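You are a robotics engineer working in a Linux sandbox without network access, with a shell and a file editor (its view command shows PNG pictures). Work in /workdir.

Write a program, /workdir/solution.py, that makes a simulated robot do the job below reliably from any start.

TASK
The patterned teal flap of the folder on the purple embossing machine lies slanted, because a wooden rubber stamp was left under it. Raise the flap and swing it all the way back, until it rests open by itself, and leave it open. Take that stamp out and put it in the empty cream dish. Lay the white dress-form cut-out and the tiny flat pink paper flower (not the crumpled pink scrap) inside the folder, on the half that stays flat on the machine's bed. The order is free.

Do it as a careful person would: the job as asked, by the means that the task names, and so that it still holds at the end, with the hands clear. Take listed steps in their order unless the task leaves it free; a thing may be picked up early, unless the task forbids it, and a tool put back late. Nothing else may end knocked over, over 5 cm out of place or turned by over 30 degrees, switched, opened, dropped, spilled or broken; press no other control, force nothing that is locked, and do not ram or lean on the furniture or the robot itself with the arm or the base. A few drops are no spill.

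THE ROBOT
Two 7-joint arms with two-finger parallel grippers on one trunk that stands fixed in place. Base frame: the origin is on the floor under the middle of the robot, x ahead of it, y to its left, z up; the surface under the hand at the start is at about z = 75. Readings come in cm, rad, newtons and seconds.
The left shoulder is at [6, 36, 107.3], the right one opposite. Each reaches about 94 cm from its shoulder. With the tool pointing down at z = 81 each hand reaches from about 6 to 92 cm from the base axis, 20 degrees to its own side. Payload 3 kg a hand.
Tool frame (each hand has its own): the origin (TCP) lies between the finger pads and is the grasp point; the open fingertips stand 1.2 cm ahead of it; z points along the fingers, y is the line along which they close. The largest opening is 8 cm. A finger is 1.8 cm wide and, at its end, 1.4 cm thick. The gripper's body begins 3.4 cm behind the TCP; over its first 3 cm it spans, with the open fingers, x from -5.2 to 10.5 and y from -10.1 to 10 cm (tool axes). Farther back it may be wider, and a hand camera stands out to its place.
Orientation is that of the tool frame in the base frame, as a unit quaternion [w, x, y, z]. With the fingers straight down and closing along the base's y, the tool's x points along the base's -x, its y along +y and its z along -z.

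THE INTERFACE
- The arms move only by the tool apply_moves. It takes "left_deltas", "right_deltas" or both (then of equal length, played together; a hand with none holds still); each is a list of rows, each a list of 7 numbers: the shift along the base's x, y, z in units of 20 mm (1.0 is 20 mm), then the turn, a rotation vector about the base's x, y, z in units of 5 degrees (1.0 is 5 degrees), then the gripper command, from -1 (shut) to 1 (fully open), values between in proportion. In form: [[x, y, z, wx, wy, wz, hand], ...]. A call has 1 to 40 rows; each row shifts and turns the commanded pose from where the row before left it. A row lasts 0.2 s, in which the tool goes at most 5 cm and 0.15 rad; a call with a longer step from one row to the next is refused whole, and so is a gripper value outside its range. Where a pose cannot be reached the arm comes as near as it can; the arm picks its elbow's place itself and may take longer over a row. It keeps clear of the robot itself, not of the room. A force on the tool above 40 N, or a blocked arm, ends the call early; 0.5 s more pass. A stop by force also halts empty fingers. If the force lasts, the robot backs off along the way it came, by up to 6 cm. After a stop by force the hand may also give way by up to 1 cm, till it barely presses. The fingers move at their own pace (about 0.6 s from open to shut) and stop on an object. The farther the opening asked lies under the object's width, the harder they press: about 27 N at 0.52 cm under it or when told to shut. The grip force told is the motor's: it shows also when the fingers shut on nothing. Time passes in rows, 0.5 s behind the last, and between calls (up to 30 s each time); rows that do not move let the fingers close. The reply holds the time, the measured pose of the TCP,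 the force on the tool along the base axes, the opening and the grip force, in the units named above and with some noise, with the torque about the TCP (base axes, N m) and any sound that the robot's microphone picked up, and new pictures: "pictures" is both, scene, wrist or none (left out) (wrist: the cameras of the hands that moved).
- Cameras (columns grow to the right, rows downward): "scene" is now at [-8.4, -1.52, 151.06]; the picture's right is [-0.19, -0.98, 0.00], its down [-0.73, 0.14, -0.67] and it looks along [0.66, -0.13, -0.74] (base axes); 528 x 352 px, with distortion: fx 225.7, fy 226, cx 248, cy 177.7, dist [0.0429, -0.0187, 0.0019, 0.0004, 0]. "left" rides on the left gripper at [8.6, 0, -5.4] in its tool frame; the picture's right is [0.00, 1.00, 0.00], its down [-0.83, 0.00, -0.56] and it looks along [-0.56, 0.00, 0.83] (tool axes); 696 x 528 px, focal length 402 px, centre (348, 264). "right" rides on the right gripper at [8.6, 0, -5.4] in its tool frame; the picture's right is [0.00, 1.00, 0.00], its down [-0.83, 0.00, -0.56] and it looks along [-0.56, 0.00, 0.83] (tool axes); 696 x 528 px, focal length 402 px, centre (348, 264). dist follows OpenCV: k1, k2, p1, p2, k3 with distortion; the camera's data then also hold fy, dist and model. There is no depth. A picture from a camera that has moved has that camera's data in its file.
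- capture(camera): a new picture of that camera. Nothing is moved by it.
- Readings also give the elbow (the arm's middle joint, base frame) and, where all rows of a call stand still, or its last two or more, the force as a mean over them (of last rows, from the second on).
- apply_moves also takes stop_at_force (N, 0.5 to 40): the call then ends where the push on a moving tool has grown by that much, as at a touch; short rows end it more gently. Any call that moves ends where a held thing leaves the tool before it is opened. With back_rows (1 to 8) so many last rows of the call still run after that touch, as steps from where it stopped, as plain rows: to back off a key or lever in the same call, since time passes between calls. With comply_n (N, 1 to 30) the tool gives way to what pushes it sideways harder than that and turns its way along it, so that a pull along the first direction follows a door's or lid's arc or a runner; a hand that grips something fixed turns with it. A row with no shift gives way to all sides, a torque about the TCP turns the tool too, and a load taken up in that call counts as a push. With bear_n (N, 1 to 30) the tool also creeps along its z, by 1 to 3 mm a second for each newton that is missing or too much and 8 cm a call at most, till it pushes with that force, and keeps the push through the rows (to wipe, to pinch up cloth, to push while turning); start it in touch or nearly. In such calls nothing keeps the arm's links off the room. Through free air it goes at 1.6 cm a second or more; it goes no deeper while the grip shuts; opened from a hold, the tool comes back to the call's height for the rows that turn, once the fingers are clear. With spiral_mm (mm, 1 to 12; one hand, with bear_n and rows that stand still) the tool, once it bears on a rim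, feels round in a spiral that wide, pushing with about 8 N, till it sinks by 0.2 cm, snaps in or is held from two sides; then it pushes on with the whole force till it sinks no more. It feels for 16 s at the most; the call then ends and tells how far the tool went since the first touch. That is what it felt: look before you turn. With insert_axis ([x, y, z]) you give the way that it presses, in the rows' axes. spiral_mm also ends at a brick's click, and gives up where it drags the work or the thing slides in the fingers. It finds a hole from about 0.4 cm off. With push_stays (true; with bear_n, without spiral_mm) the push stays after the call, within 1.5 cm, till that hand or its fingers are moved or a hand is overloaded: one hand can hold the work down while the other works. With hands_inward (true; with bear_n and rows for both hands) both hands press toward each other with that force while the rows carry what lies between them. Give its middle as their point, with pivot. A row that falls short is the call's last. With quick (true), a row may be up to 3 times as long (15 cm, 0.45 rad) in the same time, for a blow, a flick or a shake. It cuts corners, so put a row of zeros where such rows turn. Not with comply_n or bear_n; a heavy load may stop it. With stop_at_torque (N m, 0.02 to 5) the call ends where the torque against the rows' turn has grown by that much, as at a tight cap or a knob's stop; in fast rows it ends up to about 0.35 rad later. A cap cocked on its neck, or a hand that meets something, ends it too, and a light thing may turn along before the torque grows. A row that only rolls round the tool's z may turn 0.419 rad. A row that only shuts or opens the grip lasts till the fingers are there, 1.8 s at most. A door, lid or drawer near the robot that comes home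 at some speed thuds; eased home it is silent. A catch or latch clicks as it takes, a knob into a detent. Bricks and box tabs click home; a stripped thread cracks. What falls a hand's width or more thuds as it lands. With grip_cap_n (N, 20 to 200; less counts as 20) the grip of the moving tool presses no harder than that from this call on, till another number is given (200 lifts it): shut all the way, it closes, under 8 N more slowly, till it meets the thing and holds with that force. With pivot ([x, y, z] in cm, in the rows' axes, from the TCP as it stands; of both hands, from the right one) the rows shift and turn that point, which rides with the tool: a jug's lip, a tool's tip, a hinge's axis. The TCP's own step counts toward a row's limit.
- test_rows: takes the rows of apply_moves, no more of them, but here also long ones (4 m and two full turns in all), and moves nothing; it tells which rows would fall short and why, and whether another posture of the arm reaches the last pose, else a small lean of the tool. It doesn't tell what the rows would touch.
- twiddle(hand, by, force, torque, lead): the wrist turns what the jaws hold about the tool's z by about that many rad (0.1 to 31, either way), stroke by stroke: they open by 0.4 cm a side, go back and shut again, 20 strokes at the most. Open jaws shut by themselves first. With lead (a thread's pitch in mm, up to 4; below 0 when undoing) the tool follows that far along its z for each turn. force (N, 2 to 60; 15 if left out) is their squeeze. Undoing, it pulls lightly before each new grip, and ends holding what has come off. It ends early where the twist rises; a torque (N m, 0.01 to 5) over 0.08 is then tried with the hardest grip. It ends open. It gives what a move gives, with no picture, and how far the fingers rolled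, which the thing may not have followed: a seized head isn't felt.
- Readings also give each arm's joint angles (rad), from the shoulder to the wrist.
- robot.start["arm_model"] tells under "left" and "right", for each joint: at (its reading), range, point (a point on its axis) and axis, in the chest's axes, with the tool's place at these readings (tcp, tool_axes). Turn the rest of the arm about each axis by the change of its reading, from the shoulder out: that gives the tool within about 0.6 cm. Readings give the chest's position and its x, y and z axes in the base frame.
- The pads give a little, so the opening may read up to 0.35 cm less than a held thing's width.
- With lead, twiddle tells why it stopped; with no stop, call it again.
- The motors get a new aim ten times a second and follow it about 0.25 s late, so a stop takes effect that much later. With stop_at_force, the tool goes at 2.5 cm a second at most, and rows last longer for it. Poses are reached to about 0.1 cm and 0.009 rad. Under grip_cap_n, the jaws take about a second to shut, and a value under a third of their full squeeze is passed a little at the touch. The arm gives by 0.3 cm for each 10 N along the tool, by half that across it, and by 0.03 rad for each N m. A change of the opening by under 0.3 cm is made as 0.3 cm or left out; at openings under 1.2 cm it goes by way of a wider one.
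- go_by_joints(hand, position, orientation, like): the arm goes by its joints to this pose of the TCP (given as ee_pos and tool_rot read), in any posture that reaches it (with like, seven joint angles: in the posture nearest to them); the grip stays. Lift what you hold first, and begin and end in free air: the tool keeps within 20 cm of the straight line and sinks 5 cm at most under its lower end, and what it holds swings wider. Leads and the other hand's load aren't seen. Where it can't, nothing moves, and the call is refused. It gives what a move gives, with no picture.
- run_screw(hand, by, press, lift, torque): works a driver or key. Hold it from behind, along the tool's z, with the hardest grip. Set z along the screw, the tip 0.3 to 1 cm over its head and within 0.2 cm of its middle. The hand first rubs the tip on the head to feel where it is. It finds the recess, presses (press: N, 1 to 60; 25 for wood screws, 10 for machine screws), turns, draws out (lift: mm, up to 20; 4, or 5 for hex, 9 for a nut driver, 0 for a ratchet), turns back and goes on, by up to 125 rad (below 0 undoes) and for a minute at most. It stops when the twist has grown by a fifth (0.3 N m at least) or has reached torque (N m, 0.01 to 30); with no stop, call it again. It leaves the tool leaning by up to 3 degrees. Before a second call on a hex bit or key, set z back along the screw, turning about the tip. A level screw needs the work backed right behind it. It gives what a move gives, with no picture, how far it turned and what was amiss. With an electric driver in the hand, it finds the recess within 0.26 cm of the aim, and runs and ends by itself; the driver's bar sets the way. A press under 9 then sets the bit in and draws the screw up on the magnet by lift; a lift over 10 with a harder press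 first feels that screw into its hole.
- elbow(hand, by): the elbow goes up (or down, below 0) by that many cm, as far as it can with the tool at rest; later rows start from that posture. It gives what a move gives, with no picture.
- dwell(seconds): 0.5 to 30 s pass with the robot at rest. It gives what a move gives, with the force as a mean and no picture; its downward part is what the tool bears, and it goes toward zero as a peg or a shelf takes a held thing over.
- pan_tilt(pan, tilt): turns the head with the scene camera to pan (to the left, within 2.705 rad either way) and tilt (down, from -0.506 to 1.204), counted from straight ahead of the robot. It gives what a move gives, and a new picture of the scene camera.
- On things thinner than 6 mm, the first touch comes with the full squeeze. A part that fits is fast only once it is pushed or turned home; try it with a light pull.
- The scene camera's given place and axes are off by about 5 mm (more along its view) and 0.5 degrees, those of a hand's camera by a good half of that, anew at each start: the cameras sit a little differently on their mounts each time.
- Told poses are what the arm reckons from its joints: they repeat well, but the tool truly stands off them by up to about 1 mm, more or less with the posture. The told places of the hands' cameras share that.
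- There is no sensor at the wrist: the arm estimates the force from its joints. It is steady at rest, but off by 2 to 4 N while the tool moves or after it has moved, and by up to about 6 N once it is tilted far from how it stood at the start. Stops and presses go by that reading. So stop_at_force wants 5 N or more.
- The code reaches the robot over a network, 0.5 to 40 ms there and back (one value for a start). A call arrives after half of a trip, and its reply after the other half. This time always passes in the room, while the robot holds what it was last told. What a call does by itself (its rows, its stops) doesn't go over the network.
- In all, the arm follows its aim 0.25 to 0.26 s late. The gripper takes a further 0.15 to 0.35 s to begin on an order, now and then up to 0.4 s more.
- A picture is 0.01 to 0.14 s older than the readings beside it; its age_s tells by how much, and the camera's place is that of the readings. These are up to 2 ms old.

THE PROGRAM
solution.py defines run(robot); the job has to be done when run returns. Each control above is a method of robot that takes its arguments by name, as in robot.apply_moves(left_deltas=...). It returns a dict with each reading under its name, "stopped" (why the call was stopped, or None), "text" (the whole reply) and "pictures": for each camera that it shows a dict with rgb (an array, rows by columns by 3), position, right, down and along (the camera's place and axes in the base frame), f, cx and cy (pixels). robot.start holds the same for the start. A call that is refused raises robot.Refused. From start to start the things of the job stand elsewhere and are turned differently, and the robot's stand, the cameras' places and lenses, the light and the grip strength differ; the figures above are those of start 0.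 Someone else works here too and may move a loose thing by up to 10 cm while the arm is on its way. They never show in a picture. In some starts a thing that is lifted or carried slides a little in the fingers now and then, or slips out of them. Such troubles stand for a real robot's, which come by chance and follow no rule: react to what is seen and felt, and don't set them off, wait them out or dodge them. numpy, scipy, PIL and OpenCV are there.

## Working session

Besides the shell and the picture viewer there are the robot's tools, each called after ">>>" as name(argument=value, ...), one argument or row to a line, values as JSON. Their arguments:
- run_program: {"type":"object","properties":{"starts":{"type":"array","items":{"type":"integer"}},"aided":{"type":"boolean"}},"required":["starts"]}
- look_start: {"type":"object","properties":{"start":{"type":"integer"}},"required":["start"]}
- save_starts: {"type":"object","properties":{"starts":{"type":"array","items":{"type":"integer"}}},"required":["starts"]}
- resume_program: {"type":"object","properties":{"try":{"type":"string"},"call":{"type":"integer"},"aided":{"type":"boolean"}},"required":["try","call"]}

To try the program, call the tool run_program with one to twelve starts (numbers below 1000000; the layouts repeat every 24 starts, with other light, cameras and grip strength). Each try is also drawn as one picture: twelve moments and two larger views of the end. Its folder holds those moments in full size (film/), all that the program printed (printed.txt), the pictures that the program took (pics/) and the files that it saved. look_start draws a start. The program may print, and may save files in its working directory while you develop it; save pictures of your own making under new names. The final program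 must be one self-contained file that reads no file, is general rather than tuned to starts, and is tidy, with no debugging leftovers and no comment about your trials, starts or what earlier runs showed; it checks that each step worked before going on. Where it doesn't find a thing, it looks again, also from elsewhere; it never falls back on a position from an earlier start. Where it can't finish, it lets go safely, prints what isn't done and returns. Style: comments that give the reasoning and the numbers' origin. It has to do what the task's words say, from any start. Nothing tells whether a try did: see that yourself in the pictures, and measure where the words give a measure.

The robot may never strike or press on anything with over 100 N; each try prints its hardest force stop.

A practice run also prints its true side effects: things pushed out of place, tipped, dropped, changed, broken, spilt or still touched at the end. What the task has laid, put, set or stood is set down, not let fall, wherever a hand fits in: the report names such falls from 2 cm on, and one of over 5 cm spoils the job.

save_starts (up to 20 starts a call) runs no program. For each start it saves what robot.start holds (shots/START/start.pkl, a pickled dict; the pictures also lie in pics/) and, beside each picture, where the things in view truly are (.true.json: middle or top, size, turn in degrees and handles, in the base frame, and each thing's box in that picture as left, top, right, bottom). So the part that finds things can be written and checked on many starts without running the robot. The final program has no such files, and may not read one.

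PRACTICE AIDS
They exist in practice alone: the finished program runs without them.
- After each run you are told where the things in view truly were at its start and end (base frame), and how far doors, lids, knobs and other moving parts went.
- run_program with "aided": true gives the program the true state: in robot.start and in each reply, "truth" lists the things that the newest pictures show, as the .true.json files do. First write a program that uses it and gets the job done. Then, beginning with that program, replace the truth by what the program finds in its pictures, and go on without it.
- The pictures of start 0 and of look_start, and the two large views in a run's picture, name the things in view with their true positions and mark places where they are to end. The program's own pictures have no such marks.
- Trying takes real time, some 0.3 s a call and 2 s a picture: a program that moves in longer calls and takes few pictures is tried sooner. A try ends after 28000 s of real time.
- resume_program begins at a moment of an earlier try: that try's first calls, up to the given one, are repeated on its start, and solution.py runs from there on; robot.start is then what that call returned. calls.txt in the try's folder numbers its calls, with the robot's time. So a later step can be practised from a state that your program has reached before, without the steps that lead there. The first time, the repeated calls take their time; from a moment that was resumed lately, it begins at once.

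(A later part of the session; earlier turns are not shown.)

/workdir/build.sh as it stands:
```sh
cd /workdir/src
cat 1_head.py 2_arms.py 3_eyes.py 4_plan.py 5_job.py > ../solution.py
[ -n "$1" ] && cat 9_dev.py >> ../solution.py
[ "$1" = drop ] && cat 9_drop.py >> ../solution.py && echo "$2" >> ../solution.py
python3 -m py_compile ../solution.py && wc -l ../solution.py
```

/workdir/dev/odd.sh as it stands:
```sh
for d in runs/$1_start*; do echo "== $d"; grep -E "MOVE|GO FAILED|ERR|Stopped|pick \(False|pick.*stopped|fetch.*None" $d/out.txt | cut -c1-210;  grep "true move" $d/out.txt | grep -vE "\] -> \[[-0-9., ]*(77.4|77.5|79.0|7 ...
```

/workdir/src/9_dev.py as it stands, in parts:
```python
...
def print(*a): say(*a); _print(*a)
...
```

>>> run_program(
  starts=[127,136,137,138,139,140,141,142,143,144,145,146],
  aided=true,
)

```text
start 127: the program ran to its end; ended at 270 s after 106 calls; force stops 0; side effects: none; picture: runs/058_start127/film.png
truly, at the start (base frame, cm): embossing folder lid middle [81.1, -12.2, 81.4], turned to 20.5 degrees (shut 0.0, open 150.0); rubber stamp middle [80.9, -15.5, 80.2], turned -90.0 degrees; dish top [75.3, 3.6, 75.7], turned 93.0 degrees; chipboard dress form middle [56.8, -15.0, 75.2], turned -90.0 degrees; embossing folder top [80.9, -12.5, 78.9], turned -90.0 degrees; paper flower middle [56.0, -7.0, 75.3], turned -90.0 degrees; punch lever middle [66.8, -32.5, 80.6], turned to -0.0 degrees (shut 0.0, open 20.0); bead tub middle [58.0, 4.0, 77.8], turned -90.0 degrees; circle punch middle [63.5, -34.5, 77.5], turned -90.0 degrees; bead dish middle [75.3, 3.6, 76.6], turned 93.0 degrees; card kit pack middle [66.2, -47.9, 75.6], turned -110.0 degrees; paper pad middle [61.4, -50.4, 75.2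], turned -110.0 degrees; cream rosette middle [73.6, -47.7, 76.7]; card strip middle [60.5, -23.5, 75.0], turned -86.0 degrees; blush rosette middle [77.2, -51.0, 78.6]; powder jar lid middle [77.8, -52.0, 77.6], turned -90.0 degrees
truly, at the end (base frame, cm): embossing folder lid middle [81.1, -0.1, 82.4], turned to 150.0 degrees (shut 0.0, open 150.0); rubber stamp middle [75.2, 3.5, 77.4], turned -138.0 degrees; dish top [75.3, 3.6, 75.7], turned 92.0 degrees; chipboard dress form middle [78.9, -15.3, 79.0], turned -91.0 degrees; embossing folder top [80.9, -12.5, 78.9], turned -90.0 degrees; paper flower middle [77.0, -10.4, 79.1], turned -77.0 degrees; punch lever middle [66.8, -32.5, 80.6], turned to -0.0 degrees (shut 0.0, open 20.0); card strip middle [60.5, -23.5, 75.0], turned -86.0 degrees; circle punch middle [63.5, -34.5, 77.5], turned -90.0 degrees; paper pad middle [61.4, -50.4, 75.2], turned -110.0 degrees; card blank middle [40.0, -55.0, 75.0], turned -90.0 degrees; card kit pack middle [66.2, -47.9, 75.6], turned -110.0 degrees; bead tub middle [58.0, 4.0, 77.8], turned -90.0 degrees; cream rosette middle [73.6, -47.7, 76.7]; crumpled paper scrap middle [80.4, -28.8, 76.0]
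truly, parts that move: embossing folder lid turns from 0 (shut) to 150 (open) degrees: 20.5 at the start, 20.5 to 150 on the way, 150 at the end; punch lever turns from 0 (shut) to 20 (open) degrees: -0 at the start, -0 to -0 on the way, -0 at the end; embosser bed slides from 0 (shut) to 228 (open) mm: -0 at the start, -0 to -0 on the way, 0 at the end; embosser crank turns from 0 (shut) to 360 (open) degrees: -0 at the start, -0 to -0 on the way, 0 at the end; embosser roller turns from 0 (shut) to 360 (open) degrees: -0 at the start, -0 to -0 on the way, 0 at the end; punch ram slides from 0 (shut) to 16 (open) mm: -0 at the start, -0 to -0 on the way, -0 at the end
Done: the flap lies open, the stamp is in the dish, the form and the flower are in the folder.

start 136: the program ran to its end; ended at 282 s after 108 calls; force stops 0; side effects: none; picture: runs/058_start136/film.png
truly, at the start (base frame, cm): embossing folder lid middle [86.1, -7.2, 81.4], turned to 20.5 degrees (shut 0.0, open 150.0); rubber stamp middle [85.9, -10.5, 80.2], turned -90.0 degrees; dish top [73.3, 9.7, 75.7], turned 179.0 degrees; chipboard dress form middle [61.8, -10.0, 75.2], turned -90.0 degrees; embossing folder top [85.9, -7.5, 78.9], turned -90.0 degrees; paper flower middle [61.0, -2.0, 75.3], turned -90.0 degrees; punch lever middle [71.8, -27.5, 80.6], turned to -0.0 degrees (shut 0.0, open 20.0); circle punch middle [68.5, -29.5, 77.5], turned -90.0 degrees; card kit pack middle [71.2, -42.9, 75.6], turned -110.0 degrees; paper pad middle [66.4, -45.4, 75.2], turned -110.0 degrees; card strip middle [65.5, -18.5, 75.0], turned -86.0 degrees; cream rosette middle [78.6, -42.7, 76.7]; bead tub middle [63.0, 9.0, 77.8], turned -90.0 degrees; blush rosette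 middle [82.2, -46.0, 78.6]; bead dish middle [73.3, 9.7, 76.6], turned 179.0 degrees; powder jar lid middle [82.8, -47.0, 77.6], turned -90.0 degrees
truly, at the end (base frame, cm): embossing folder lid middle [86.1, 4.9, 82.4], turned to 150.0 degrees (shut 0.0, open 150.0); rubber stamp middle [73.2, 9.6, 77.4], turned -135.0 degrees; dish top [73.3, 9.7, 75.7], turned 179.0 degrees; chipboard dress form middle [84.0, -10.4, 79.0], turned -90.0 degrees; embossing folder top [85.9, -7.5, 78.9], turned -90.0 degrees; paper flower middle [82.0, -5.2, 79.1], turned -75.0 degrees; punch lever middle [71.8, -27.5, 80.6], turned to -0.0 degrees (shut 0.0, open 20.0); card blank middle [45.0, -50.0, 75.0], turned -90.0 degrees; punch ram middle [71.5, -27.5, 78.6], slid to -0.0 (shut 0.0, open 1.6); card strip middle [65.5, -18.5, 75.0], turned -86.0 degrees; circle punch middle [68.5, -29.5, 77.5], turned -90.0 degrees; bead tub middle [63.0, 9.0, 77.8], turned -90.0 degrees; paper pad middle [66.4, -45.4, 75.2], turned -110.0 degrees; card kit pack middle [71.2, -42.9, 75.6], turned -110.0 degrees; bead dish middle [73.3, 9.7, 76.6], turned 179.0 degrees; cream rosette middle [78.6, -42.7, 76.7]
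truly, parts that move: embossing folder lid turns from 0 (shut) to 150 (open) degrees: 20.5 at the start, 20.5 to 150 on the way, 150 at the end; punch lever turns from 0 (shut) to 20 (open) degrees: -0 at the start, -0 to -0 on the way, -0 at the end; embosser bed slides from 0 (shut) to 228 (open) mm: -0 at the start, -0 to -0 on the way, -0 at the end; embosser crank turns from 0 (shut) to 360 (open) degrees: -0 at the start, -0 to -0 on the way, -0 at the end; punch ram slides from 0 (shut) to 16 (open) mm: -0 at the start, -0 to -0 on the way, -0 at the end; embosser roller turns from 0 (shut) to 360 (open) degrees: -0 at the start, -0 to -0 on the way, -0 at the end
Done: the flap lies open, the stamp is in the dish, the form and the flower are in the folder.

start 137: the program ran to its end; ended at 274 s after 106 calls; force stops 0; side effects: none; picture: runs/058_start137/film.png
truly, at the start (base frame, cm): embossing folder lid middle [81.1, -2.2, 81.4], turned to 20.5 degrees (shut 0.0, open 150.0); rubber stamp middle [80.9, -5.5, 80.2], turned -90.0 degrees; dish top [73.8, 14.5, 75.7], turned -164.0 degrees; chipboard dress form middle [56.8, -5.0, 75.2], turned -90.0 degrees; embossing folder top [80.9, -2.5, 78.9], turned -90.0 degrees; paper flower middle [56.0, 3.0, 75.3], turned -90.0 degrees; punch lever middle [66.8, -22.5, 80.6], turned to -0.0 degrees (shut 0.0, open 20.0); punch ram middle [66.5, -22.5, 78.6], slid to -0.0 (shut 0.0, open 1.6); card strip middle [60.5, -13.5, 75.0], turned -86.0 degrees; circle punch middle [63.5, -24.5, 77.5], turned -90.0 degrees; bead tub middle [58.0, 14.0, 77.8], turned -90.0 degrees; paper pad middle [61.4, -40.4, 75.2], turned -109.0 degrees; card kit pack middle [66.2, -37.9, 75.6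], turned -109.0 degrees; card blank middle [40.0, -45.0, 75.0], turned -90.0 degrees; bead dish middle [73.8, 14.5, 76.6], turned -164.0 degrees; cream rosette middle [73.6, -37.7, 76.7]
truly, at the end (base frame, cm): embossing folder lid middle [81.1, 9.9, 82.4], turned to 150.0 degrees (shut 0.0, open 150.0); rubber stamp middle [73.9, 14.5, 77.5], turned -121.0 degrees; dish top [73.8, 14.5, 75.7], turned -164.0 degrees; chipboard dress form middle [78.9, -5.3, 79.0], turned -90.0 degrees; embossing folder top [80.9, -2.5, 78.9], turned -90.0 degrees; paper flower middle [76.9, -0.3, 79.1], turned -76.0 degrees; punch lever middle [66.8, -22.5, 80.6], turned to -0.0 degrees (shut 0.0, open 20.0); card blank middle [40.0, -45.0, 75.0], turned -90.0 degrees; bead tub middle [58.0, 14.0, 77.8], turned -90.0 degrees; punch ram middle [66.5, -22.5, 78.6], slid to -0.0 (shut 0.0, open 1.6); paper pad middle [61.4, -40.4, 75.2], turned -109.0 degrees; circle punch middle [63.5, -24.5, 77.5], turned -90.0 degrees; card kit pack middle [66.2, -37.9, 75.6], turned -109.0 degrees; card strip middle [60.5, -13.5, 75.0], turned -86.0 degrees; cream rosette middle [73.6, -37.7, 76.7]; blush rosette middle [77.2, -41.0, 78.6]
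truly, parts that move: embossing folder lid turns from 0 (shut) to 150 (open) degrees: 20.5 at the start, 20.5 to 150 on the way, 150 at the end; punch lever turns from 0 (shut) to 20 (open) degrees: -0 at the start, -0 to -0 on the way, -0 at the end; punch ram slides from 0 (shut) to 16 (open) mm: -0 at the start, -0 to -0 on the way, -0 at the end; embosser bed slides from 0 (shut) to 228 (open) mm: -0 at the start, -0 to -0 on the way, 0 at the end; embosser crank turns from 0 (shut) to 360 (open) degrees: -0 at the start, -0 to -0 on the way, 0 at the end; embosser roller turns from 0 (shut) to 360 (open) degrees: -0 at the start, -0 to -0 on the way, 0 at the end
Done: the flap lies open, the stamp is in the dish, the form and the flower are in the folder.

start 138: the program ran to its end; ended at 277 s after 108 calls; force stops 0; side effects: none; picture: runs/058_start138/film.png
truly, at the start (base frame, cm): embossing folder lid middle [86.1, -7.2, 81.4], turned to 20.5 degrees (shut 0.0, open 150.0); rubber stamp middle [85.9, -10.5, 80.2], turned -90.0 degrees; dish top [73.5, 8.9, 75.7], turned -88.0 degrees; chipboard dress form middle [61.8, -10.0, 75.2], turned -90.0 degrees; embossing folder top [85.9, -7.5, 78.9], turned -90.0 degrees; paper flower middle [61.0, -2.0, 75.3], turned -90.0 degrees; punch lever middle [71.8, -27.5, 80.6], turned to -0.0 degrees (shut 0.0, open 20.0); bead tub middle [63.0, 9.0, 77.8], turned -90.0 degrees; card strip middle [65.5, -18.5, 75.0], turned -86.0 degrees; circle punch middle [68.5, -29.5, 77.5], turned -90.0 degrees; bead dish middle [73.5, 8.9, 76.6], turned -88.0 degrees; paper pad middle [66.4, -45.4, 75.2], turned -110.0 degrees; card kit pack middle [71.2, -42.9, 75.6], turned -110.0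 degrees; card blank middle [45.0, -50.0, 75.0], turned -90.0 degrees
truly, at the end (base frame, cm): embossing folder lid middle [86.1, 4.9, 82.4], turned to 150.0 degrees (shut 0.0, open 150.0); rubber stamp middle [73.4, 8.8, 77.4], turned -135.0 degrees; dish top [73.5, 8.9, 75.7], turned -88.0 degrees; chipboard dress form middle [84.1, -10.5, 79.0], turned -90.0 degrees; embossing folder top [85.9, -7.5, 78.9], turned -90.0 degrees; paper flower middle [82.1, -5.4, 79.1], turned -75.0 degrees; punch lever middle [71.8, -27.5, 80.6], turned to -0.0 degrees (shut 0.0, open 20.0); card blank middle [45.0, -50.0, 75.0], turned -90.0 degrees; punch ram middle [71.5, -27.5, 78.6], slid to -0.0 (shut 0.0, open 1.6); card strip middle [65.5, -18.5, 75.0], turned -86.0 degrees; circle punch middle [68.5, -29.5, 77.5], turned -90.0 degrees; bead tub middle [63.0, 9.0, 77.8], turned -90.0 degrees; paper pad middle [66.4, -45.4, 75.2], turned -110.0 degrees; card kit pack middle [71.2, -42.9, 75.6], turned -110.0 degrees; bead dish middle [73.5, 8.9, 76.6], turned -88.0 degrees; cream rosette middle [78.6, -42.7, 76.7]
truly, parts that move: embossing folder lid turns from 0 (shut) to 150 (open) degrees: 20.5 at the start, 20.5 to 150 on the way, 150 at the end; punch lever turns from 0 (shut) to 20 (open) degrees: -0 at the start, -0 to -0 on the way, -0 at the end; embosser bed slides from 0 (shut) to 228 (open) mm: -0 at the start, -0 to -0 on the way, -0 at the end; embosser crank turns from 0 (shut) to 360 (open) degrees: -0 at the start, -0 to -0 on the way, -0 at the end; punch ram slides from 0 (shut) to 16 (open) mm: -0 at the start, -0 to -0 on the way, -0 at the end; embosser roller turns from 0 (shut) to 360 (open) degrees: -0 at the start, -0 to -0 on the way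, -0 at the end
Done: the flap lies open, the stamp is in the dish, the form and the flower are in the folder.

start 139: the program ran to its end; ended at 293 s after 121 calls; force stops 0; side effects: none; picture: runs/058_start139/film.png
truly, at the start (base frame, cm): embossing folder lid middle [81.1, -7.2, 81.4], turned to 20.5 degrees (shut 0.0, open 150.0); rubber stamp middle [80.9, -10.5, 80.2], turned -90.0 degrees; dish top [64.4, -2.0, 75.7], turned -20.0 degrees; chipboard dress form middle [56.8, -10.0, 75.2], turned -90.0 degrees; embossing folder top [80.9, -7.5, 78.9], turned -90.0 degrees; paper flower middle [56.0, -2.0, 75.3], turned -90.0 degrees; bead tub middle [58.0, 9.0, 77.8], turned -90.0 degrees; punch lever middle [66.8, -27.5, 80.6], turned to -0.0 degrees (shut 0.0, open 20.0); card strip middle [60.5, -18.5, 75.0], turned -86.0 degrees; circle punch middle [63.5, -29.5, 77.5], turned -90.0 degrees; bead dish middle [64.4, -2.0, 76.6], turned -20.0 degrees; paper pad middle [61.4, -45.4, 75.2], turned -110.0 degrees; card kit pack middle [66.2, -42.9, 75.6], turned -110.0 degrees; crumpled paper scrap middle [80.4, -23.8, 76.0]; card blank middle [40.0, -50.0, 75.0], turned -90.0 degrees
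truly, at the end (base frame, cm): embossing folder lid middle [81.1, 4.9, 82.4], turned to 150.0 degrees (shut 0.0, open 150.0); rubber stamp middle [64.5, -1.9, 77.4], turned -122.0 degrees; dish top [64.4, -2.0, 75.7], turned -20.0 degrees; chipboard dress form middle [78.3, -10.3, 79.0], turned -90.0 degrees; embossing folder top [80.9, -7.5, 78.9], turned -90.0 degrees; paper flower middle [76.9, -5.1, 79.1], turned -59.0 degrees; punch lever middle [66.8, -27.5, 80.6], turned to -0.0 degrees (shut 0.0, open 20.0); circle punch middle [63.5, -29.5, 77.5], turned -90.0 degrees; card strip middle [60.5, -18.5, 75.0], turned -86.0 degrees; card blank middle [40.0, -50.0, 75.0], turned -90.0 degrees; bead tub middle [58.0, 9.0, 77.8], turned -90.0 degrees; paper pad middle [61.4, -45.4, 75.2], turned -110.0 degrees; card kit pack middle [66.2, -42.9, 75.6], turned -110.0 degrees; cream rosette middle [73.6, -42.7, 76.7]; blush rosette middle [77.2, -46.0, 78.6]; bead dish middle [64.4, -2.0, 76.6], turned -20.0 degrees
truly, parts that move: embossing folder lid turns from 0 (shut) to 150 (open) degrees: 20.5 at the start, 20.5 to 150 on the way, 150 at the end; punch lever turns from 0 (shut) to 20 (open) degrees: -0 at the start, -0 to -0 on the way, -0 at the end; embosser bed slides from 0 (shut) to 228 (open) mm: -0 at the start, -0 to 0.1 on the way, 0.1 at the end; embosser crank turns from 0 (shut) to 360 (open) degrees: -0 at the start, -0 to 0.5 on the way, 0.5 at the end; embosser roller turns from 0 (shut) to 360 (open) degrees: -0 at the start, -0 to 0.3 on the way, 0.3 at the end; punch ram slides from 0 (shut) to 16 (open) mm: -0 at the start, -0 to -0 on the way, -0 at the end
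Done: the flap lies open, the stamp is in the dish, the form and the flower are in the folder.

start 140: the program ran to its end; ended at 299 s after 110 calls; force stops 0; side effects: none; picture: runs/058_start140/film.png
truly, at the start (base frame, cm): embossing folder lid middle [76.1, 2.8, 81.4], turned to 20.5 degrees (shut 0.0, open 150.0); rubber stamp middle [75.9, -0.5, 80.2], turned -90.0 degrees; dish top [66.8, 19.9, 75.7], turned -88.0 degrees; chipboard dress form middle [51.8, 0.0, 75.2], turned -90.0 degrees; embossing folder top [75.9, 2.5, 78.9], turned -90.0 degrees; paper flower middle [51.0, 8.0, 75.3], turned -90.0 degrees; punch lever middle [61.8, -17.5, 80.6], turned to -0.0 degrees (shut 0.0, open 20.0); circle punch middle [58.5, -19.5, 77.5], turned -90.0 degrees; card strip middle [55.5, -8.5, 75.0], turned -86.0 degrees; bead tub middle [53.0, 19.0, 77.8], turned -90.0 degrees; card kit pack middle [61.2, -32.9, 75.6], turned -110.0 degrees; paper pad middle [56.4, -35.4, 75.2], turned -110.0 degrees; bead dish middle [66.8, 19.9, 76.6], turned -88.0 degrees; cream rosette middle [68.6, -32.7, 76.7]; crumpled paper scrap middle [75.4, -13.8, 76.0]; blush rosette middle [72.2, -36.0, 78.6]
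truly, at the end (base frame, cm): embossing folder lid middle [76.1, 14.9, 82.4], turned to 150.0 degrees (shut 0.0, open 150.0); rubber stamp middle [66.7, 19.8, 77.4], turned -119.0 degrees; dish top [66.8, 19.9, 75.7], turned -88.0 degrees; chipboard dress form middle [74.0, -0.4, 79.0], turned -90.0 degrees; embossing folder top [75.9, 2.5, 78.9], turned -90.0 degrees; paper flower middle [72.0, 4.7, 79.1], turned -75.0 degrees; bead tub middle [53.0, 19.0, 77.8], turned -90.0 degrees; punch lever middle [61.8, -17.5, 80.6], turned to -0.0 degrees (shut 0.0, open 20.0); paper pad middle [56.4, -35.4, 75.2], turned -110.0 degrees; punch ram middle [61.5, -17.5, 78.6], slid to -0.0 (shut 0.0, open 1.6); card kit pack middle [61.2, -32.9, 75.6], turned -110.0 degrees; card blank middle [35.0, -40.0, 75.0], turned -90.0 degrees; circle punch middle [58.5, -19.5, 77.5], turned -90.0 degrees; cream rosette middle [68.6, -32.7, 76.7]; bead dish middle [66.8, 19.9, 76.6], turned -88.0 degrees; blush rosette middle [72.2, -36.0, 78.6]
truly, parts that move: embossing folder lid turns from 0 (shut) to 150 (open) degrees: 20.5 at the start, 20.5 to 150 on the way, 150 at the end; punch lever turns from 0 (shut) to 20 (open) degrees: -0 at the start, -0 to -0 on the way, -0 at the end; embosser bed slides from 0 (shut) to 228 (open) mm: -0 at the start, -0 to -0 on the way, 0 at the end; punch ram slides from 0 (shut) to 16 (open) mm: -0 at the start, -0 to -0 on the way, -0 at the end; embosser crank turns from 0 (shut) to 360 (open) degrees: -0 at the start, -0 to -0 on the way, 0 at the end; embosser roller turns from 0 (shut) to 360 (open) degrees: -0 at the start, -0 to -0 on the way, 0 at the end
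Done: the flap lies open, the stamp is in the dish, the form and the flower are in the folder.

start 141: the program ran to its end; ended at 287 s after 108 calls; force stops 0; side effects: none; picture: runs/058_start141/film.png
truly, at the start (base frame, cm): embossing folder lid middle [76.1, -2.2, 81.4], turned to 20.5 degrees (shut 0.0, open 150.0); rubber stamp middle [75.9, -5.5, 80.2], turned -90.0 degrees; dish top [62.6, 15.8, 75.7], turned 168.0 degrees; chipboard dress form middle [51.8, -5.0, 75.2], turned -90.0 degrees; embossing folder top [75.9, -2.5, 78.9], turned -90.0 degrees; paper flower middle [51.0, 3.0, 75.3], turned -90.0 degrees; punch lever middle [61.8, -22.5, 80.6], turned to -0.0 degrees (shut 0.0, open 20.0); bead tub middle [53.0, 14.0, 77.8], turned -90.0 degrees; circle punch middle [58.5, -24.5, 77.5], turned -90.0 degrees; card strip middle [55.5, -13.5, 75.0], turned -86.0 degrees; bead dish middle [62.6, 15.8, 76.6], turned 168.0 degrees; card kit pack middle [61.2, -37.9, 75.6], turned -110.0 degrees; paper pad middle [56.4, -40.4, 75.2], turned -110.0 degrees; cream rosette middle [68.6, -37.7, 76.7]; crumpled paper scrap middle [75.4, -18.8, 76.0]; blush rosette middle [72.2, -41.0, 78.6]
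truly, at the end (base frame, cm): embossing folder lid middle [76.1, 9.9, 82.4], turned to 150.0 degrees (shut 0.0, open 150.0); rubber stamp middle [62.6, 15.6, 77.4], turned -88.0 degrees; dish top [62.6, 15.8, 75.7], turned 168.0 degrees; chipboard dress form middle [74.1, -5.2, 79.0], turned -89.0 degrees; embossing folder top [75.9, -2.5, 78.9], turned -90.0 degrees; paper flower middle [72.0, -0.1, 79.1], turned -76.0 degrees; punch lever middle [61.8, -22.5, 80.6], turned to -0.0 degrees (shut 0.0, open 20.0); punch ram middle [61.5, -22.5, 78.6], slid to -0.0 (shut 0.0, open 1.6); bead tub middle [53.0, 14.0, 77.8], turned -90.0 degrees; paper pad middle [56.4, -40.4, 75.2], turned -110.0 degrees; circle punch middle [58.5, -24.5, 77.5], turned -90.0 degrees; card kit pack middle [61.2, -37.9, 75.6], turned -110.0 degrees; card blank middle [35.0, -45.0, 75.0], turned -90.0 degrees; card strip middle [55.5, -13.5, 75.0], turned -86.0 degrees; bead dish middle [62.6, 15.8, 76.6], turned 168.0 degrees; cream rosette middle [68.6, -37.7, 76.7]
truly, parts that move: embossing folder lid turns from 0 (shut) to 150 (open) degrees: 20.5 at the start, 20.5 to 150 on the way, 150 at the end; punch lever turns from 0 (shut) to 20 (open) degrees: -0 at the start, -0 to -0 on the way, -0 at the end; embosser bed slides from 0 (shut) to 228 (open) mm: -0 at the start, -0 to -0 on the way, 0 at the end; embosser crank turns from 0 (shut) to 360 (open) degrees: -0 at the start, -0 to -0 on the way, 0 at the end; embosser roller turns from 0 (shut) to 360 (open) degrees: -0 at the start, -0 to -0 on the way, 0 at the end; punch ram slides from 0 (shut) to 16 (open) mm: -0 at the start, -0 to -0 on the way, -0 at the end
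Done: the flap lies open, the stamp is in the dish, the form and the flower are in the folder.

start 142: the program ran to its end; ended at 264 s after 106 calls; force stops 0; side effects: none; picture: runs/058_start142/film.png
truly, at the start (base frame, cm): embossing folder lid middle [76.1, -7.2, 81.4], turned to 20.5 degrees (shut 0.0, open 150.0); rubber stamp middle [75.9, -10.5, 80.2], turned -90.0 degrees; dish top [59.8, -1.9, 75.7], turned -9.0 degrees; chipboard dress form middle [51.8, -10.0, 75.2], turned -90.0 degrees; embossing folder top [75.9, -7.5, 78.9], turned -90.0 degrees; paper flower middle [51.0, -2.0, 75.3], turned -90.0 degrees; punch lever middle [61.8, -27.5, 80.6], turned to -0.0 degrees (shut 0.0, open 20.0); circle punch middle [58.5, -29.5, 77.5], turned -90.0 degrees; card kit pack middle [61.2, -42.9, 75.6], turned -110.0 degrees; paper pad middle [56.4, -45.4, 75.2], turned -110.0 degrees; card strip middle [55.5, -18.5, 75.0], turned -86.0 degrees; cream rosette middle [68.6, -42.7, 76.7]; blush rosette middle [72.2, -46.0, 78.6]; powder jar lid middle [72.8, -47.0, 77.6], turned -90.0 degrees; card blank middle [35.0, -50.0, 75.0], turned -90.0 degrees; pearl paint cap middle [76.3, -52.8, 83.2], turned -30.0 degrees
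truly, at the end (base frame, cm): embossing folder lid middle [76.1, 4.9, 82.4], turned to 150.0 degrees (shut 0.0, open 150.0); rubber stamp middle [59.8, -2.0, 77.4], turned -89.0 degrees; dish top [59.8, -1.9, 75.7], turned -9.0 degrees; chipboard dress form middle [74.0, -10.1, 79.0], turned -90.0 degrees; embossing folder top [75.9, -7.5, 78.9], turned -90.0 degrees; paper flower middle [71.9, -5.1, 79.1], turned -76.0 degrees; punch lever middle [61.8, -27.5, 80.6], turned to -0.0 degrees (shut 0.0, open 20.0); circle punch middle [58.5, -29.5, 77.5], turned -90.0 degrees; card strip middle [55.5, -18.5, 75.0], turned -86.0 degrees; paper pad middle [56.4, -45.4, 75.2], turned -110.0 degrees; bead tub middle [53.0, 9.0, 77.8], turned -90.0 degrees; card kit pack middle [61.2, -42.9, 75.6], turned -110.0 degrees; card blank middle [35.0, -50.0, 75.0], turned -90.0 degrees; cream rosette middle [68.6, -42.7, 76.7]; blush rosette middle [72.2, -46.0, 78.6]; crumpled paper scrap middle [75.4, -23.8, 76.0]
truly, parts that move: embossing folder lid turns from 0 (shut) to 150 (open) degrees: 20.5 at the start, 20.5 to 150 on the way, 150 at the end; punch lever turns from 0 (shut) to 20 (open) degrees: -0 at the start, -0 to -0 on the way, -0 at the end; embosser bed slides from 0 (shut) to 228 (open) mm: -0 at the start, -0 to -0 on the way, 0 at the end; embosser crank turns from 0 (shut) to 360 (open) degrees: -0 at the start, -0 to -0 on the way, 0 at the end; embosser roller turns from 0 (shut) to 360 (open) degrees: -0 at the start, -0 to -0 on the way, 0 at the end; punch ram slides from 0 (shut) to 16 (open) mm: -0 at the start, -0 to -0 on the way, -0 at the end
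Done: the flap lies open, the stamp is in the dish, the form and the flower are in the folder.

start 143: the program ran to its end; ended at 306 s after 121 calls; force stops 0; side effects: none; picture: runs/058_start143/film.png
truly, at the start (base frame, cm): embossing folder lid middle [76.1, -2.2, 81.4], turned to 20.5 degrees (shut 0.0, open 150.0); rubber stamp middle [75.9, -5.5, 80.2], turned -90.0 degrees; dish top [60.3, 4.1, 75.7], turned 90.0 degrees; chipboard dress form middle [51.8, -5.0, 75.2], turned -90.0 degrees; embossing folder top [75.9, -2.5, 78.9], turned -90.0 degrees; paper flower middle [51.0, 3.0, 75.3], turned -90.0 degrees; punch lever middle [61.8, -22.5, 80.6], turned to -0.0 degrees (shut 0.0, open 20.0); bead tub middle [53.0, 14.0, 77.8], turned -90.0 degrees; circle punch middle [58.5, -24.5, 77.5], turned -90.0 degrees; card strip middle [55.5, -13.5, 75.0], turned -86.0 degrees; bead dish middle [60.3, 4.1, 76.6], turned 90.0 degrees; card kit pack middle [61.2, -37.9, 75.6], turned -110.0 degrees; crumpled paper scrap middle [75.4, -18.8, 76.0]; paper pad middle [56.4, -40.4, 75.2], turned -110.0 degrees; cream rosette middle [68.6, -37.7, 76.7]; embosser crank middle [88.5, -15.2, 87.7], turned to -0.0 degrees (shut 0.0, open 360.0)
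truly, at the end (base frame, cm): embossing folder lid middle [76.1, 9.9, 82.4], turned to 150.0 degrees (shut 0.0, open 150.0); rubber stamp middle [60.3, 4.1, 77.4], turned -118.0 degrees; dish top [60.3, 4.1, 75.7], turned 91.0 degrees; chipboard dress form middle [73.7, -5.4, 79.0], turned -90.0 degrees; embossing folder top [75.9, -2.5, 78.9], turned -90.0 degrees; paper flower middle [72.0, -0.5, 79.1], turned -77.0 degrees; punch lever middle [61.8, -22.5, 80.6], turned to -0.0 degrees (shut 0.0, open 20.0); punch ram middle [61.5, -22.5, 78.6], slid to -0.0 (shut 0.0, open 1.6); bead tub middle [53.0, 14.0, 77.8], turned -90.0 degrees; circle punch middle [58.5, -24.5, 77.5], turned -90.0 degrees; paper pad middle [56.4, -40.4, 75.2], turned -110.0 degrees; card kit pack middle [61.2, -37.9, 75.6], turned -110.0 degrees; card blank middle [35.0, -45.0, 75.0], turned -90.0 degrees; card strip middle [55.5, -13.5, 75.0], turned -86.0 degrees; cream rosette middle [68.6, -37.7, 76.7]; blush rosette middle [72.2, -41.0, 78.6]
truly, parts that move: embossing folder lid turns from 0 (shut) to 150 (open) degrees: 20.5 at the start, 20.5 to 150 on the way, 150 at the end; punch lever turns from 0 (shut) to 20 (open) degrees: -0 at the start, -0 to -0 on the way, -0 at the end; embosser crank turns from 0 (shut) to 360 (open) degrees: -0 at the start, -0 to -0 on the way, 0 at the end; embosser bed slides from 0 (shut) to 228 (open) mm: -0 at the start, -0 to -0 on the way, 0 at the end; embosser roller turns from 0 (shut) to 360 (open) degrees: -0 at the start, -0 to -0 on the way, 0 at the end; punch ram slides from 0 (shut) to 16 (open) mm: -0 at the start, -0 to -0 on the way, -0 at the end
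Done: the flap lies open, the stamp is in the dish, the form and the flower are in the folder.

start 144: the program ran to its end; ended at 270 s after 106 calls; force stops 0; side effects: none; picture: runs/058_start144/film.png
truly, at the start (base frame, cm): embossing folder lid middle [81.1, -7.2, 81.4], turned to 20.5 degrees (shut 0.0, open 150.0); rubber stamp middle [80.9, -10.5, 80.2], turned -90.0 degrees; dish top [71.0, 9.7, 75.7], turned -19.0 degrees; chipboard dress form middle [56.8, -10.0, 75.2], turned -90.0 degrees; embossing folder top [80.9, -7.5, 78.9], turned -90.0 degrees; paper flower middle [56.0, -2.0, 75.3], turned -90.0 degrees; punch lever middle [66.8, -27.5, 80.6], turned to -0.0 degrees (shut 0.0, open 20.0); bead tub middle [58.0, 9.0, 77.8], turned -90.0 degrees; card strip middle [60.5, -18.5, 75.0], turned -86.0 degrees; circle punch middle [63.5, -29.5, 77.5], turned -90.0 degrees; bead dish middle [71.0, 9.7, 76.6], turned -19.0 degrees; paper pad middle [61.4, -45.4, 75.2], turned -110.0 degrees; card blank middle [40.0, -50.0, 75.0], turned -90.0 degrees; card kit pack middle [66.2, -42.9, 75.6], turned -110.0 degrees; cream rosette middle [73.6, -42.7, 76.7]
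truly, at the end (base frame, cm): embossing folder lid middle [81.1, 4.9, 82.4], turned to 150.0 degrees (shut 0.0, open 150.0); rubber stamp middle [70.9, 9.6, 77.4], turned -122.0 degrees; dish top [71.0, 9.7, 75.7], turned -19.0 degrees; chipboard dress form middle [79.0, -10.5, 79.0], turned -90.0 degrees; embossing folder top [80.9, -7.5, 78.9], turned -90.0 degrees; paper flower middle [77.0, -5.3, 79.1], turned -59.0 degrees; punch lever middle [66.8, -27.5, 80.6], turned to -0.0 degrees (shut 0.0, open 20.0); circle punch middle [63.5, -29.5, 77.5], turned -90.0 degrees; card strip middle [60.5, -18.5, 75.0], turned -86.0 degrees; card blank middle [40.0, -50.0, 75.0], turned -90.0 degrees; bead tub middle [58.0, 9.0, 77.8], turned -90.0 degrees; paper pad middle [61.4, -45.4, 75.2], turned -110.0 degrees; card kit pack middle [66.2, -42.9, 75.6], turned -110.0 degrees; cream rosette middle [73.6, -42.7, 76.7]; bead dish middle [71.0, 9.7, 76.6], turned -19.0 degrees; powder jar lid middle [77.8, -47.0, 77.6], turned -90.0 degrees
truly, parts that move: embossing folder lid turns from 0 (shut) to 150 (open) degrees: 20.5 at the start, 20.5 to 150 on the way, 150 at the end; punch lever turns from 0 (shut) to 20 (open) degrees: -0 at the start, -0 to -0 on the way, -0 at the end; embosser bed slides from 0 (shut) to 228 (open) mm: -0 at the start, -0 to -0 on the way, 0 at the end; embosser crank turns from 0 (shut) to 360 (open) degrees: -0 at the start, -0 to -0 on the way, 0 at the end; punch ram slides from 0 (shut) to 16 (open) mm: -0 at the start, -0 to -0 on the way, -0 at the end; embosser roller turns from 0 (shut) to 360 (open) degrees: -0 at the start, -0 to -0 on the way, 0 at the end
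Done: the flap lies open, the stamp is in the dish, the form and the flower are in the folder.

start 145: the program ran to its end; ended at 278 s after 106 calls; force stops 0; side effects: none; picture: runs/058_start145/film.png
truly, at the start (base frame, cm): embossing folder lid middle [76.1, -2.2, 81.4], turned to 20.5 degrees (shut 0.0, open 150.0); rubber stamp middle [75.9, -5.5, 80.2], turned -90.0 degrees; dish top [62.8, 16.0, 75.7], turned -83.0 degrees; chipboard dress form middle [51.8, -5.0, 75.2], turned -90.0 degrees; embossing folder top [75.9, -2.5, 78.9], turned -90.0 degrees; paper flower middle [51.0, 3.0, 75.3], turned -90.0 degrees; punch lever middle [61.8, -22.5, 80.6], turned to -0.0 degrees (shut 0.0, open 20.0); circle punch middle [58.5, -24.5, 77.5], turned -90.0 degrees; cream rosette middle [68.6, -37.7, 76.7]; card kit pack middle [61.2, -37.9, 75.6], turned -110.0 degrees; blush rosette middle [72.2, -41.0, 78.6]; pearl paint cap middle [78.2, -45.8, 83.2], turned 10.0 degrees; pearl paint cap middle [76.3, -47.8, 83.2], turned -30.0 degrees; powder jar lid middle [72.8, -42.0, 77.6], turned -90.0 degrees; paper pad middle [56.4, -40.4, 75.2], turned -110.0 degrees; embossing powder jar middle [72.8, -42.0, 76.6], turned -90.0 degrees
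truly, at the end (base frame, cm): embossing folder lid middle [76.1, 9.9, 82.4], turned to 150.0 degrees (shut 0.0, open 150.0); rubber stamp middle [62.8, 15.8, 77.4], turned -89.0 degrees; dish top [62.8, 16.0, 75.7], turned -83.0 degrees; chipboard dress form middle [74.3, -5.2, 79.0], turned -91.0 degrees; embossing folder top [75.9, -2.5, 78.9], turned -90.0 degrees; paper flower middle [72.2, -0.2, 79.1], turned -77.0 degrees; punch lever middle [61.8, -22.5, 80.6], turned to -0.0 degrees (shut 0.0, open 20.0); punch ram middle [61.5, -22.5, 78.6], slid to -0.0 (shut 0.0, open 1.6); bead tub middle [53.0, 14.0, 77.8], turned -90.0 degrees; circle punch middle [58.5, -24.5, 77.5], turned -90.0 degrees; paper pad middle [56.4, -40.4, 75.2], turned -110.0 degrees; card kit pack middle [61.2, -37.9, 75.6], turned -110.0 degrees; card blank middle [35.0, -45.0, 75.0], turned -90.0 degrees; card strip middle [55.5, -13.5, 75.0], turned -86.0 degrees; bead dish middle [62.8, 16.0, 76.6], turned -83.0 degrees; cream rosette middle [68.6, -37.7, 76.7]
truly, parts that move: embossing folder lid turns from 0 (shut) to 150 (open) degrees: 20.5 at the start, 20.5 to 150 on the way, 150 at the end; punch lever turns from 0 (shut) to 20 (open) degrees: -0 at the start, -0 to -0 on the way, -0 at the end; embosser bed slides from 0 (shut) to 228 (open) mm: -0 at the start, -0 to -0 on the way, 0 at the end; embosser crank turns from 0 (shut) to 360 (open) degrees: -0 at the start, -0 to -0 on the way, 0 at the end; punch ram slides from 0 (shut) to 16 (open) mm: -0 at the start, -0 to -0 on the way, -0 at the end; embosser roller turns from 0 (shut) to 360 (open) degrees: -0 at the start, -0 to -0 on the way, 0 at the end
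Done: the flap lies open, the stamp is in the dish, the form and the flower are in the folder.

start 146: the program ran to its end; ended at 275 s after 106 calls; force stops 0; side effects: none; picture: runs/058_start146/film.png
truly, at the start (base frame, cm): embossing folder lid middle [76.1, -2.2, 81.4], turned to 20.5 degrees (shut 0.0, open 150.0); rubber stamp middle [75.9, -5.5, 80.2], turned -90.0 degrees; dish top [63.4, 14.8, 75.7], turned -167.0 degrees; chipboard dress form middle [51.8, -5.0, 75.2], turned -90.0 degrees; embossing folder top [75.9, -2.5, 78.9], turned -90.0 degrees; paper flower middle [51.0, 3.0, 75.3], turned -90.0 degrees; bead tub middle [53.0, 14.0, 77.8], turned -90.0 degrees; punch lever middle [61.8, -22.5, 80.6], turned to -0.0 degrees (shut 0.0, open 20.0); bead dish middle [63.4, 14.8, 76.6], turned -167.0 degrees; circle punch middle [58.5, -24.5, 77.5], turned -90.0 degrees; card strip middle [55.5, -13.5, 75.0], turned -86.0 degrees; embosser crank middle [88.5, -15.2, 87.7], turned to -0.0 degrees (shut 0.0, open 360.0); card kit pack middle [61.2, -37.9, 75.6], turned -110.0 degrees; cream rosette middle [68.6, -37.7, 76.7]; crumpled paper scrap middle [75.4, -18.8, 76.0]; paper pad middle [56.4, -40.4, 75.2], turned -110.0 degrees
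truly, at the end (base frame, cm): embossing folder lid middle [76.1, 9.9, 82.4], turned to 150.0 degrees (shut 0.0, open 150.0); rubber stamp middle [63.3, 14.5, 77.4], turned -92.0 degrees; dish top [63.4, 14.8, 75.7], turned -167.0 degrees; chipboard dress form middle [73.8, -5.5, 79.0], turned -90.0 degrees; embossing folder top [75.9, -2.5, 78.9], turned -90.0 degrees; paper flower middle [71.8, -0.2, 79.1], turned -59.0 degrees; punch lever middle [61.8, -22.5, 80.6], turned to -0.0 degrees (shut 0.0, open 20.0); punch ram middle [61.5, -22.5, 78.6], slid to -0.0 (shut 0.0, open 1.6); bead tub middle [53.0, 14.0, 77.8], turned -90.0 degrees; circle punch middle [58.5, -24.5, 77.5], turned -90.0 degrees; paper pad middle [56.4, -40.4, 75.2], turned -110.0 degrees; card kit pack middle [61.2, -37.9, 75.6], turned -110.0 degrees; card blank middle [35.0, -45.0, 75.0], turned -90.0 degrees; card strip middle [55.5, -13.5, 75.0], turned -86.0 degrees; bead dish middle [63.4, 14.8, 76.6], turned -167.0 degrees; cream rosette middle [68.6, -37.7, 76.7]
truly, parts that move: embossing folder lid turns from 0 (shut) to 150 (open) degrees: 20.5 at the start, 20.5 to 150 on the way, 150 at the end; punch lever turns from 0 (shut) to 20 (open) degrees: -0 at the start, -0 to -0 on the way, -0 at the end; embosser crank turns from 0 (shut) to 360 (open) degrees: -0 at the start, -0 to -0 on the way, 0 at the end; embosser bed slides from 0 (shut) to 228 (open) mm: -0 at the start, -0 to -0 on the way, 0 at the end; embosser roller turns from 0 (shut) to 360 (open) degrees: -0 at the start, -0 to -0 on the way, 0 at the end; punch ram slides from 0 (shut) to 16 (open) mm: -0 at the start, -0 to -0 on the way, -0 at the end
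Done: the flap lies open, the stamp is in the dish, the form and the flower are in the folder.
```

```bash
cd /workdir; bash dev/odd.sh 058 | cut -c1-170 | head -30; grep -h "^[0-9]* deliver" runs/058_*/out.txt | sed -E 's/.*array\(\[//; s/\].*//' | awk -F, '{q1=$1+0; if(q1>m)m=q1; if(q1<n)n=q1} END{print "q1 range",n,m}'; for s in 139 143; do grep -E "true move|pick|set_down" runs/058_start$s/out.txt | cut -c1-120 | tail -12; echo; done
```

```text
== runs/058_start127
== runs/058_start136
== runs/058_start137
== runs/058_start138
== runs/058_start139
81   MOVE right stopped in row 6 (right hand): the held thing left the tool; the commanded pose is now the measured  off [-0.04 -0.07 -0.04  0.11  0.23  0.01]
== runs/058_start140
== runs/058_start141
== runs/058_start142
== runs/058_start143
89   MOVE right stopped in row 6 (right hand): the held thing left the tool; the commanded pose is now the measured  off [ 0.79 -0.01 -0.03 -0.23 -0.23 -0.13]
== runs/058_start144
== runs/058_start145
== runs/058_start146
51   find dish 3 pic 5 fit 0.72 rival 0.15 (array([62.99, 14.35, 75.  ]), 0) [-0.41 -0.45  0.  ] ERR
q1 range -0.12 0.94
78 pick (True, 5.81, 27.4, None) cpu 0
87    true move rubber stamp [80.9, -10.5, 80.2] -> [73.9, -10.2, 80.2] -92.0 0
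114 pick (True, 3.11, 28.2, None) cpu 0
117    true move rubber stamp [73.9, -10.2, 80.2] -> [64.2, -2.0, 81.4] -121.0 1
125 set_down (array([64.36, -2.09, 79.45, 60.  ,  0.  ,  0.  ]), 3.11) cpu 0
130    true move rubber stamp [64.2, -2.0, 81.4] -> [64.5, -1.9, 77.4] -122.0 4
204 pick (True, 2.45, 18.6, None) cpu 0
217 set_down (array([ 79.56, -10.25,  80.1 ,   0.27,   0.  ,   0.  ]), 2.45) cpu 0
221    true move chipboard dress form [56.8, -10.0, 75.2] -> [78.3, -10.3, 79.0] -90.0 0
255 pick (True, 1.78, 16.8, None) cpu 0
267 set_down (array([76.84, -5.26, 80.1 , 60.  ,  0.  ,  0.  ]), 1.78) cpu 0
272    true move paper flower [56.0, -2.0, 75.3] -> [76.9, -5.1, 79.1] -59.0 0

86 pick (True, 5.81, 31.9, None) cpu 0
95    true move rubber stamp [75.9, -5.5, 80.2] -> [69.9, -5.3, 80.2] -90.0 0
125 pick (True, 3.11, 31.9, None) cpu 0
128    true move rubber stamp [69.9, -5.3, 80.2] -> [60.3, 3.9, 81.4] -120.0 1
135 set_down (array([60.23,  3.97, 79.53, 60.  ,  4.33, -2.5 ]), 3.11) cpu 0
140    true move rubber stamp [60.3, 3.9, 81.4] -> [60.3, 4.1, 77.4] -118.0 1
214 pick (True, 2.47, 19.1, None) cpu 0
228 set_down (array([74.72, -5.39, 80.1 ,  0.21,  0.  ,  0.  ]), 2.47) cpu 0
232    true move chipboard dress form [51.8, -5.0, 75.2] -> [73.7, -5.4, 79.0] -90.0 0
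267 pick (True, 1.78, 18.9, None) cpu 0
278 set_down (array([72. , -0.4, 80.1, 60. ,  0. ,  0. ]), 1.78) cpu 0
284    true move paper flower [51.0, 3.0, 75.3] -> [72.0, -0.5, 79.1] -77.0 0
```

```bash
cd /workdir; cat > solution.py <<'E'
def run(robot):
    s=robot.start
    print(s['stopped'], s['right_ee_pos'], s['right_contact_force'], s['right_grip_width'])
E
diff <(cut -d' ' -f1,2 runs/053_start127/calls.txt | awk '{print $1, $2-p; p=$2}') <(cut -d' ' -f1,2 runs/058_start127/calls.txt | awk '{print $1, $2-p; p=$2}') -y -W 40 | awk '{d=$2-$NF; if (d>0.35||d<-0.35) print}' | tr '\n\t' '; '
```

```text
8 21.5     | 8 20.2;26 26.3     | 26 19.9;48 9.5     | 48 8.9;75 3     | 75 3.8;86 18.1     | 86 17.1;90 3.8     | 90 3.4;95 1.1     | 95 3.6;96 1.1     | 96 0.7;98 3.2     | 98 1.5;99 0     | 99 1.9;100 2     | 100 3.2;104 20.1    | 104 1.8;     > 105 0;     > 106 18.3;
```

>>> resume_program(
  try="runs/053_start127",
  call=94,
)

```text
start 127: the program ran to its end; ended at 243 s after 0 calls; force stops 1, the hardest at 40 N; side effects: none; picture: runs/059_start127/film.png
truly, at the start (base frame, cm): embossing folder lid middle [81.1, -12.2, 81.4], turned to 20.5 degrees (shut 0.0, open 150.0); rubber stamp middle [80.9, -15.5, 80.2], turned -90.0 degrees; dish top [75.3, 3.6, 75.7], turned 93.0 degrees; chipboard dress form middle [56.8, -15.0, 75.2], turned -90.0 degrees; embossing folder top [80.9, -12.5, 78.9], turned -90.0 degrees; paper flower middle [56.0, -7.0, 75.3], turned -90.0 degrees; punch lever middle [66.8, -32.5, 80.6], turned to -0.0 degrees (shut 0.0, open 20.0); bead tub middle [58.0, 4.0, 77.8], turned -90.0 degrees; circle punch middle [63.5, -34.5, 77.5], turned -90.0 degrees; bead dish middle [75.3, 3.6, 76.6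], turned 93.0 degrees; card kit pack middle [66.2, -47.9, 75.6], turned -110.0 degrees; paper pad middle [61.4, -50.4, 75.2], turned -110.0 degrees; cream rosette middle [73.6, -47.7, 76.7]; card strip middle [60.5, -23.5, 75.0], turned -86.0 degrees; blush rosette middle [77.2, -51.0, 78.6]; powder jar lid middle [77.8, -52.0, 77.6], turned -90.0 degrees
truly, at the end (base frame, cm): embossing folder lid middle [81.1, -0.1, 82.4], turned to 150.0 degrees (shut 0.0, open 150.0); rubber stamp middle [75.2, 3.6, 77.4], turned -136.0 degrees; dish top [75.3, 3.6, 75.7], turned 93.0 degrees; chipboard dress form middle [79.0, -15.3, 79.0], turned -90.0 degrees; embossing folder top [80.9, -12.5, 78.9], turned -90.0 degrees; paper flower middle [74.8, -10.5, 79.1], turned -52.0 degrees; embosser bed middle [81.1, -12.5, 78.5], slid to -0.0 (shut 0.0, open 22.8); bead dish middle [75.3, 3.6, 76.6], turned 93.0 degrees; embossing machine middle [92.5, -12.5, 81.3], turned -90.0 degrees; embosser roller middle [93.5, -12.5, 80.9], turned to -0.0 degrees (shut 0.0, open 360.0); card strip middle [60.5, -23.5, 75.0], turned -86.0 degrees; bead tub middle [58.0, 4.0, 77.8], turned -90.0 degrees; punch lever middle [66.8, -32.5, 80.6], turned to -0.0 degrees (shut 0.0, open 20.0); circle punch middle [63.5, -34.5, 77.5], turned -90.0 degrees; rinse glass middle [90.0, -33.0, 79.3], turned -90.0 degrees; card kit pack middle [66.2, -47.9, 75.6], turned -110.0 degrees
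truly, parts that move: embossing folder lid turns from 0 (shut) to 150 (open) degrees: 20.5 at the start, 20.5 to 150 on the way, 150 at the end; punch lever turns from 0 (shut) to 20 (open) degrees: -0 at the start, -0 to -0 on the way, -0 at the end; embosser bed slides from 0 (shut) to 228 (open) mm: -0 at the start, -0 to -0 on the way, -0 at the end; embosser crank turns from 0 (shut) to 360 (open) degrees: -0 at the start, -0 to -0 on the way, -0 at the end; embosser roller turns from 0 (shut) to 360 (open) degrees: -0 at the start, -0 to -0 on the way, -0 at the end
stopped in row 11 (right hand): the force on the tool passed its limit at 40 N (the readings are from after the stop); the commanded pose is now the measured one [74.79, -10.02, 81.39] [-0.6, 0.0, 1.5] 0.0
```

```bash
cd /workdir; cp -r src dev/src_058; bash build.sh drop "COLLECT=False; DROPS=dict(stamp=1,form=1,flower=1)"
```

```text
1550 ../solution.py
```

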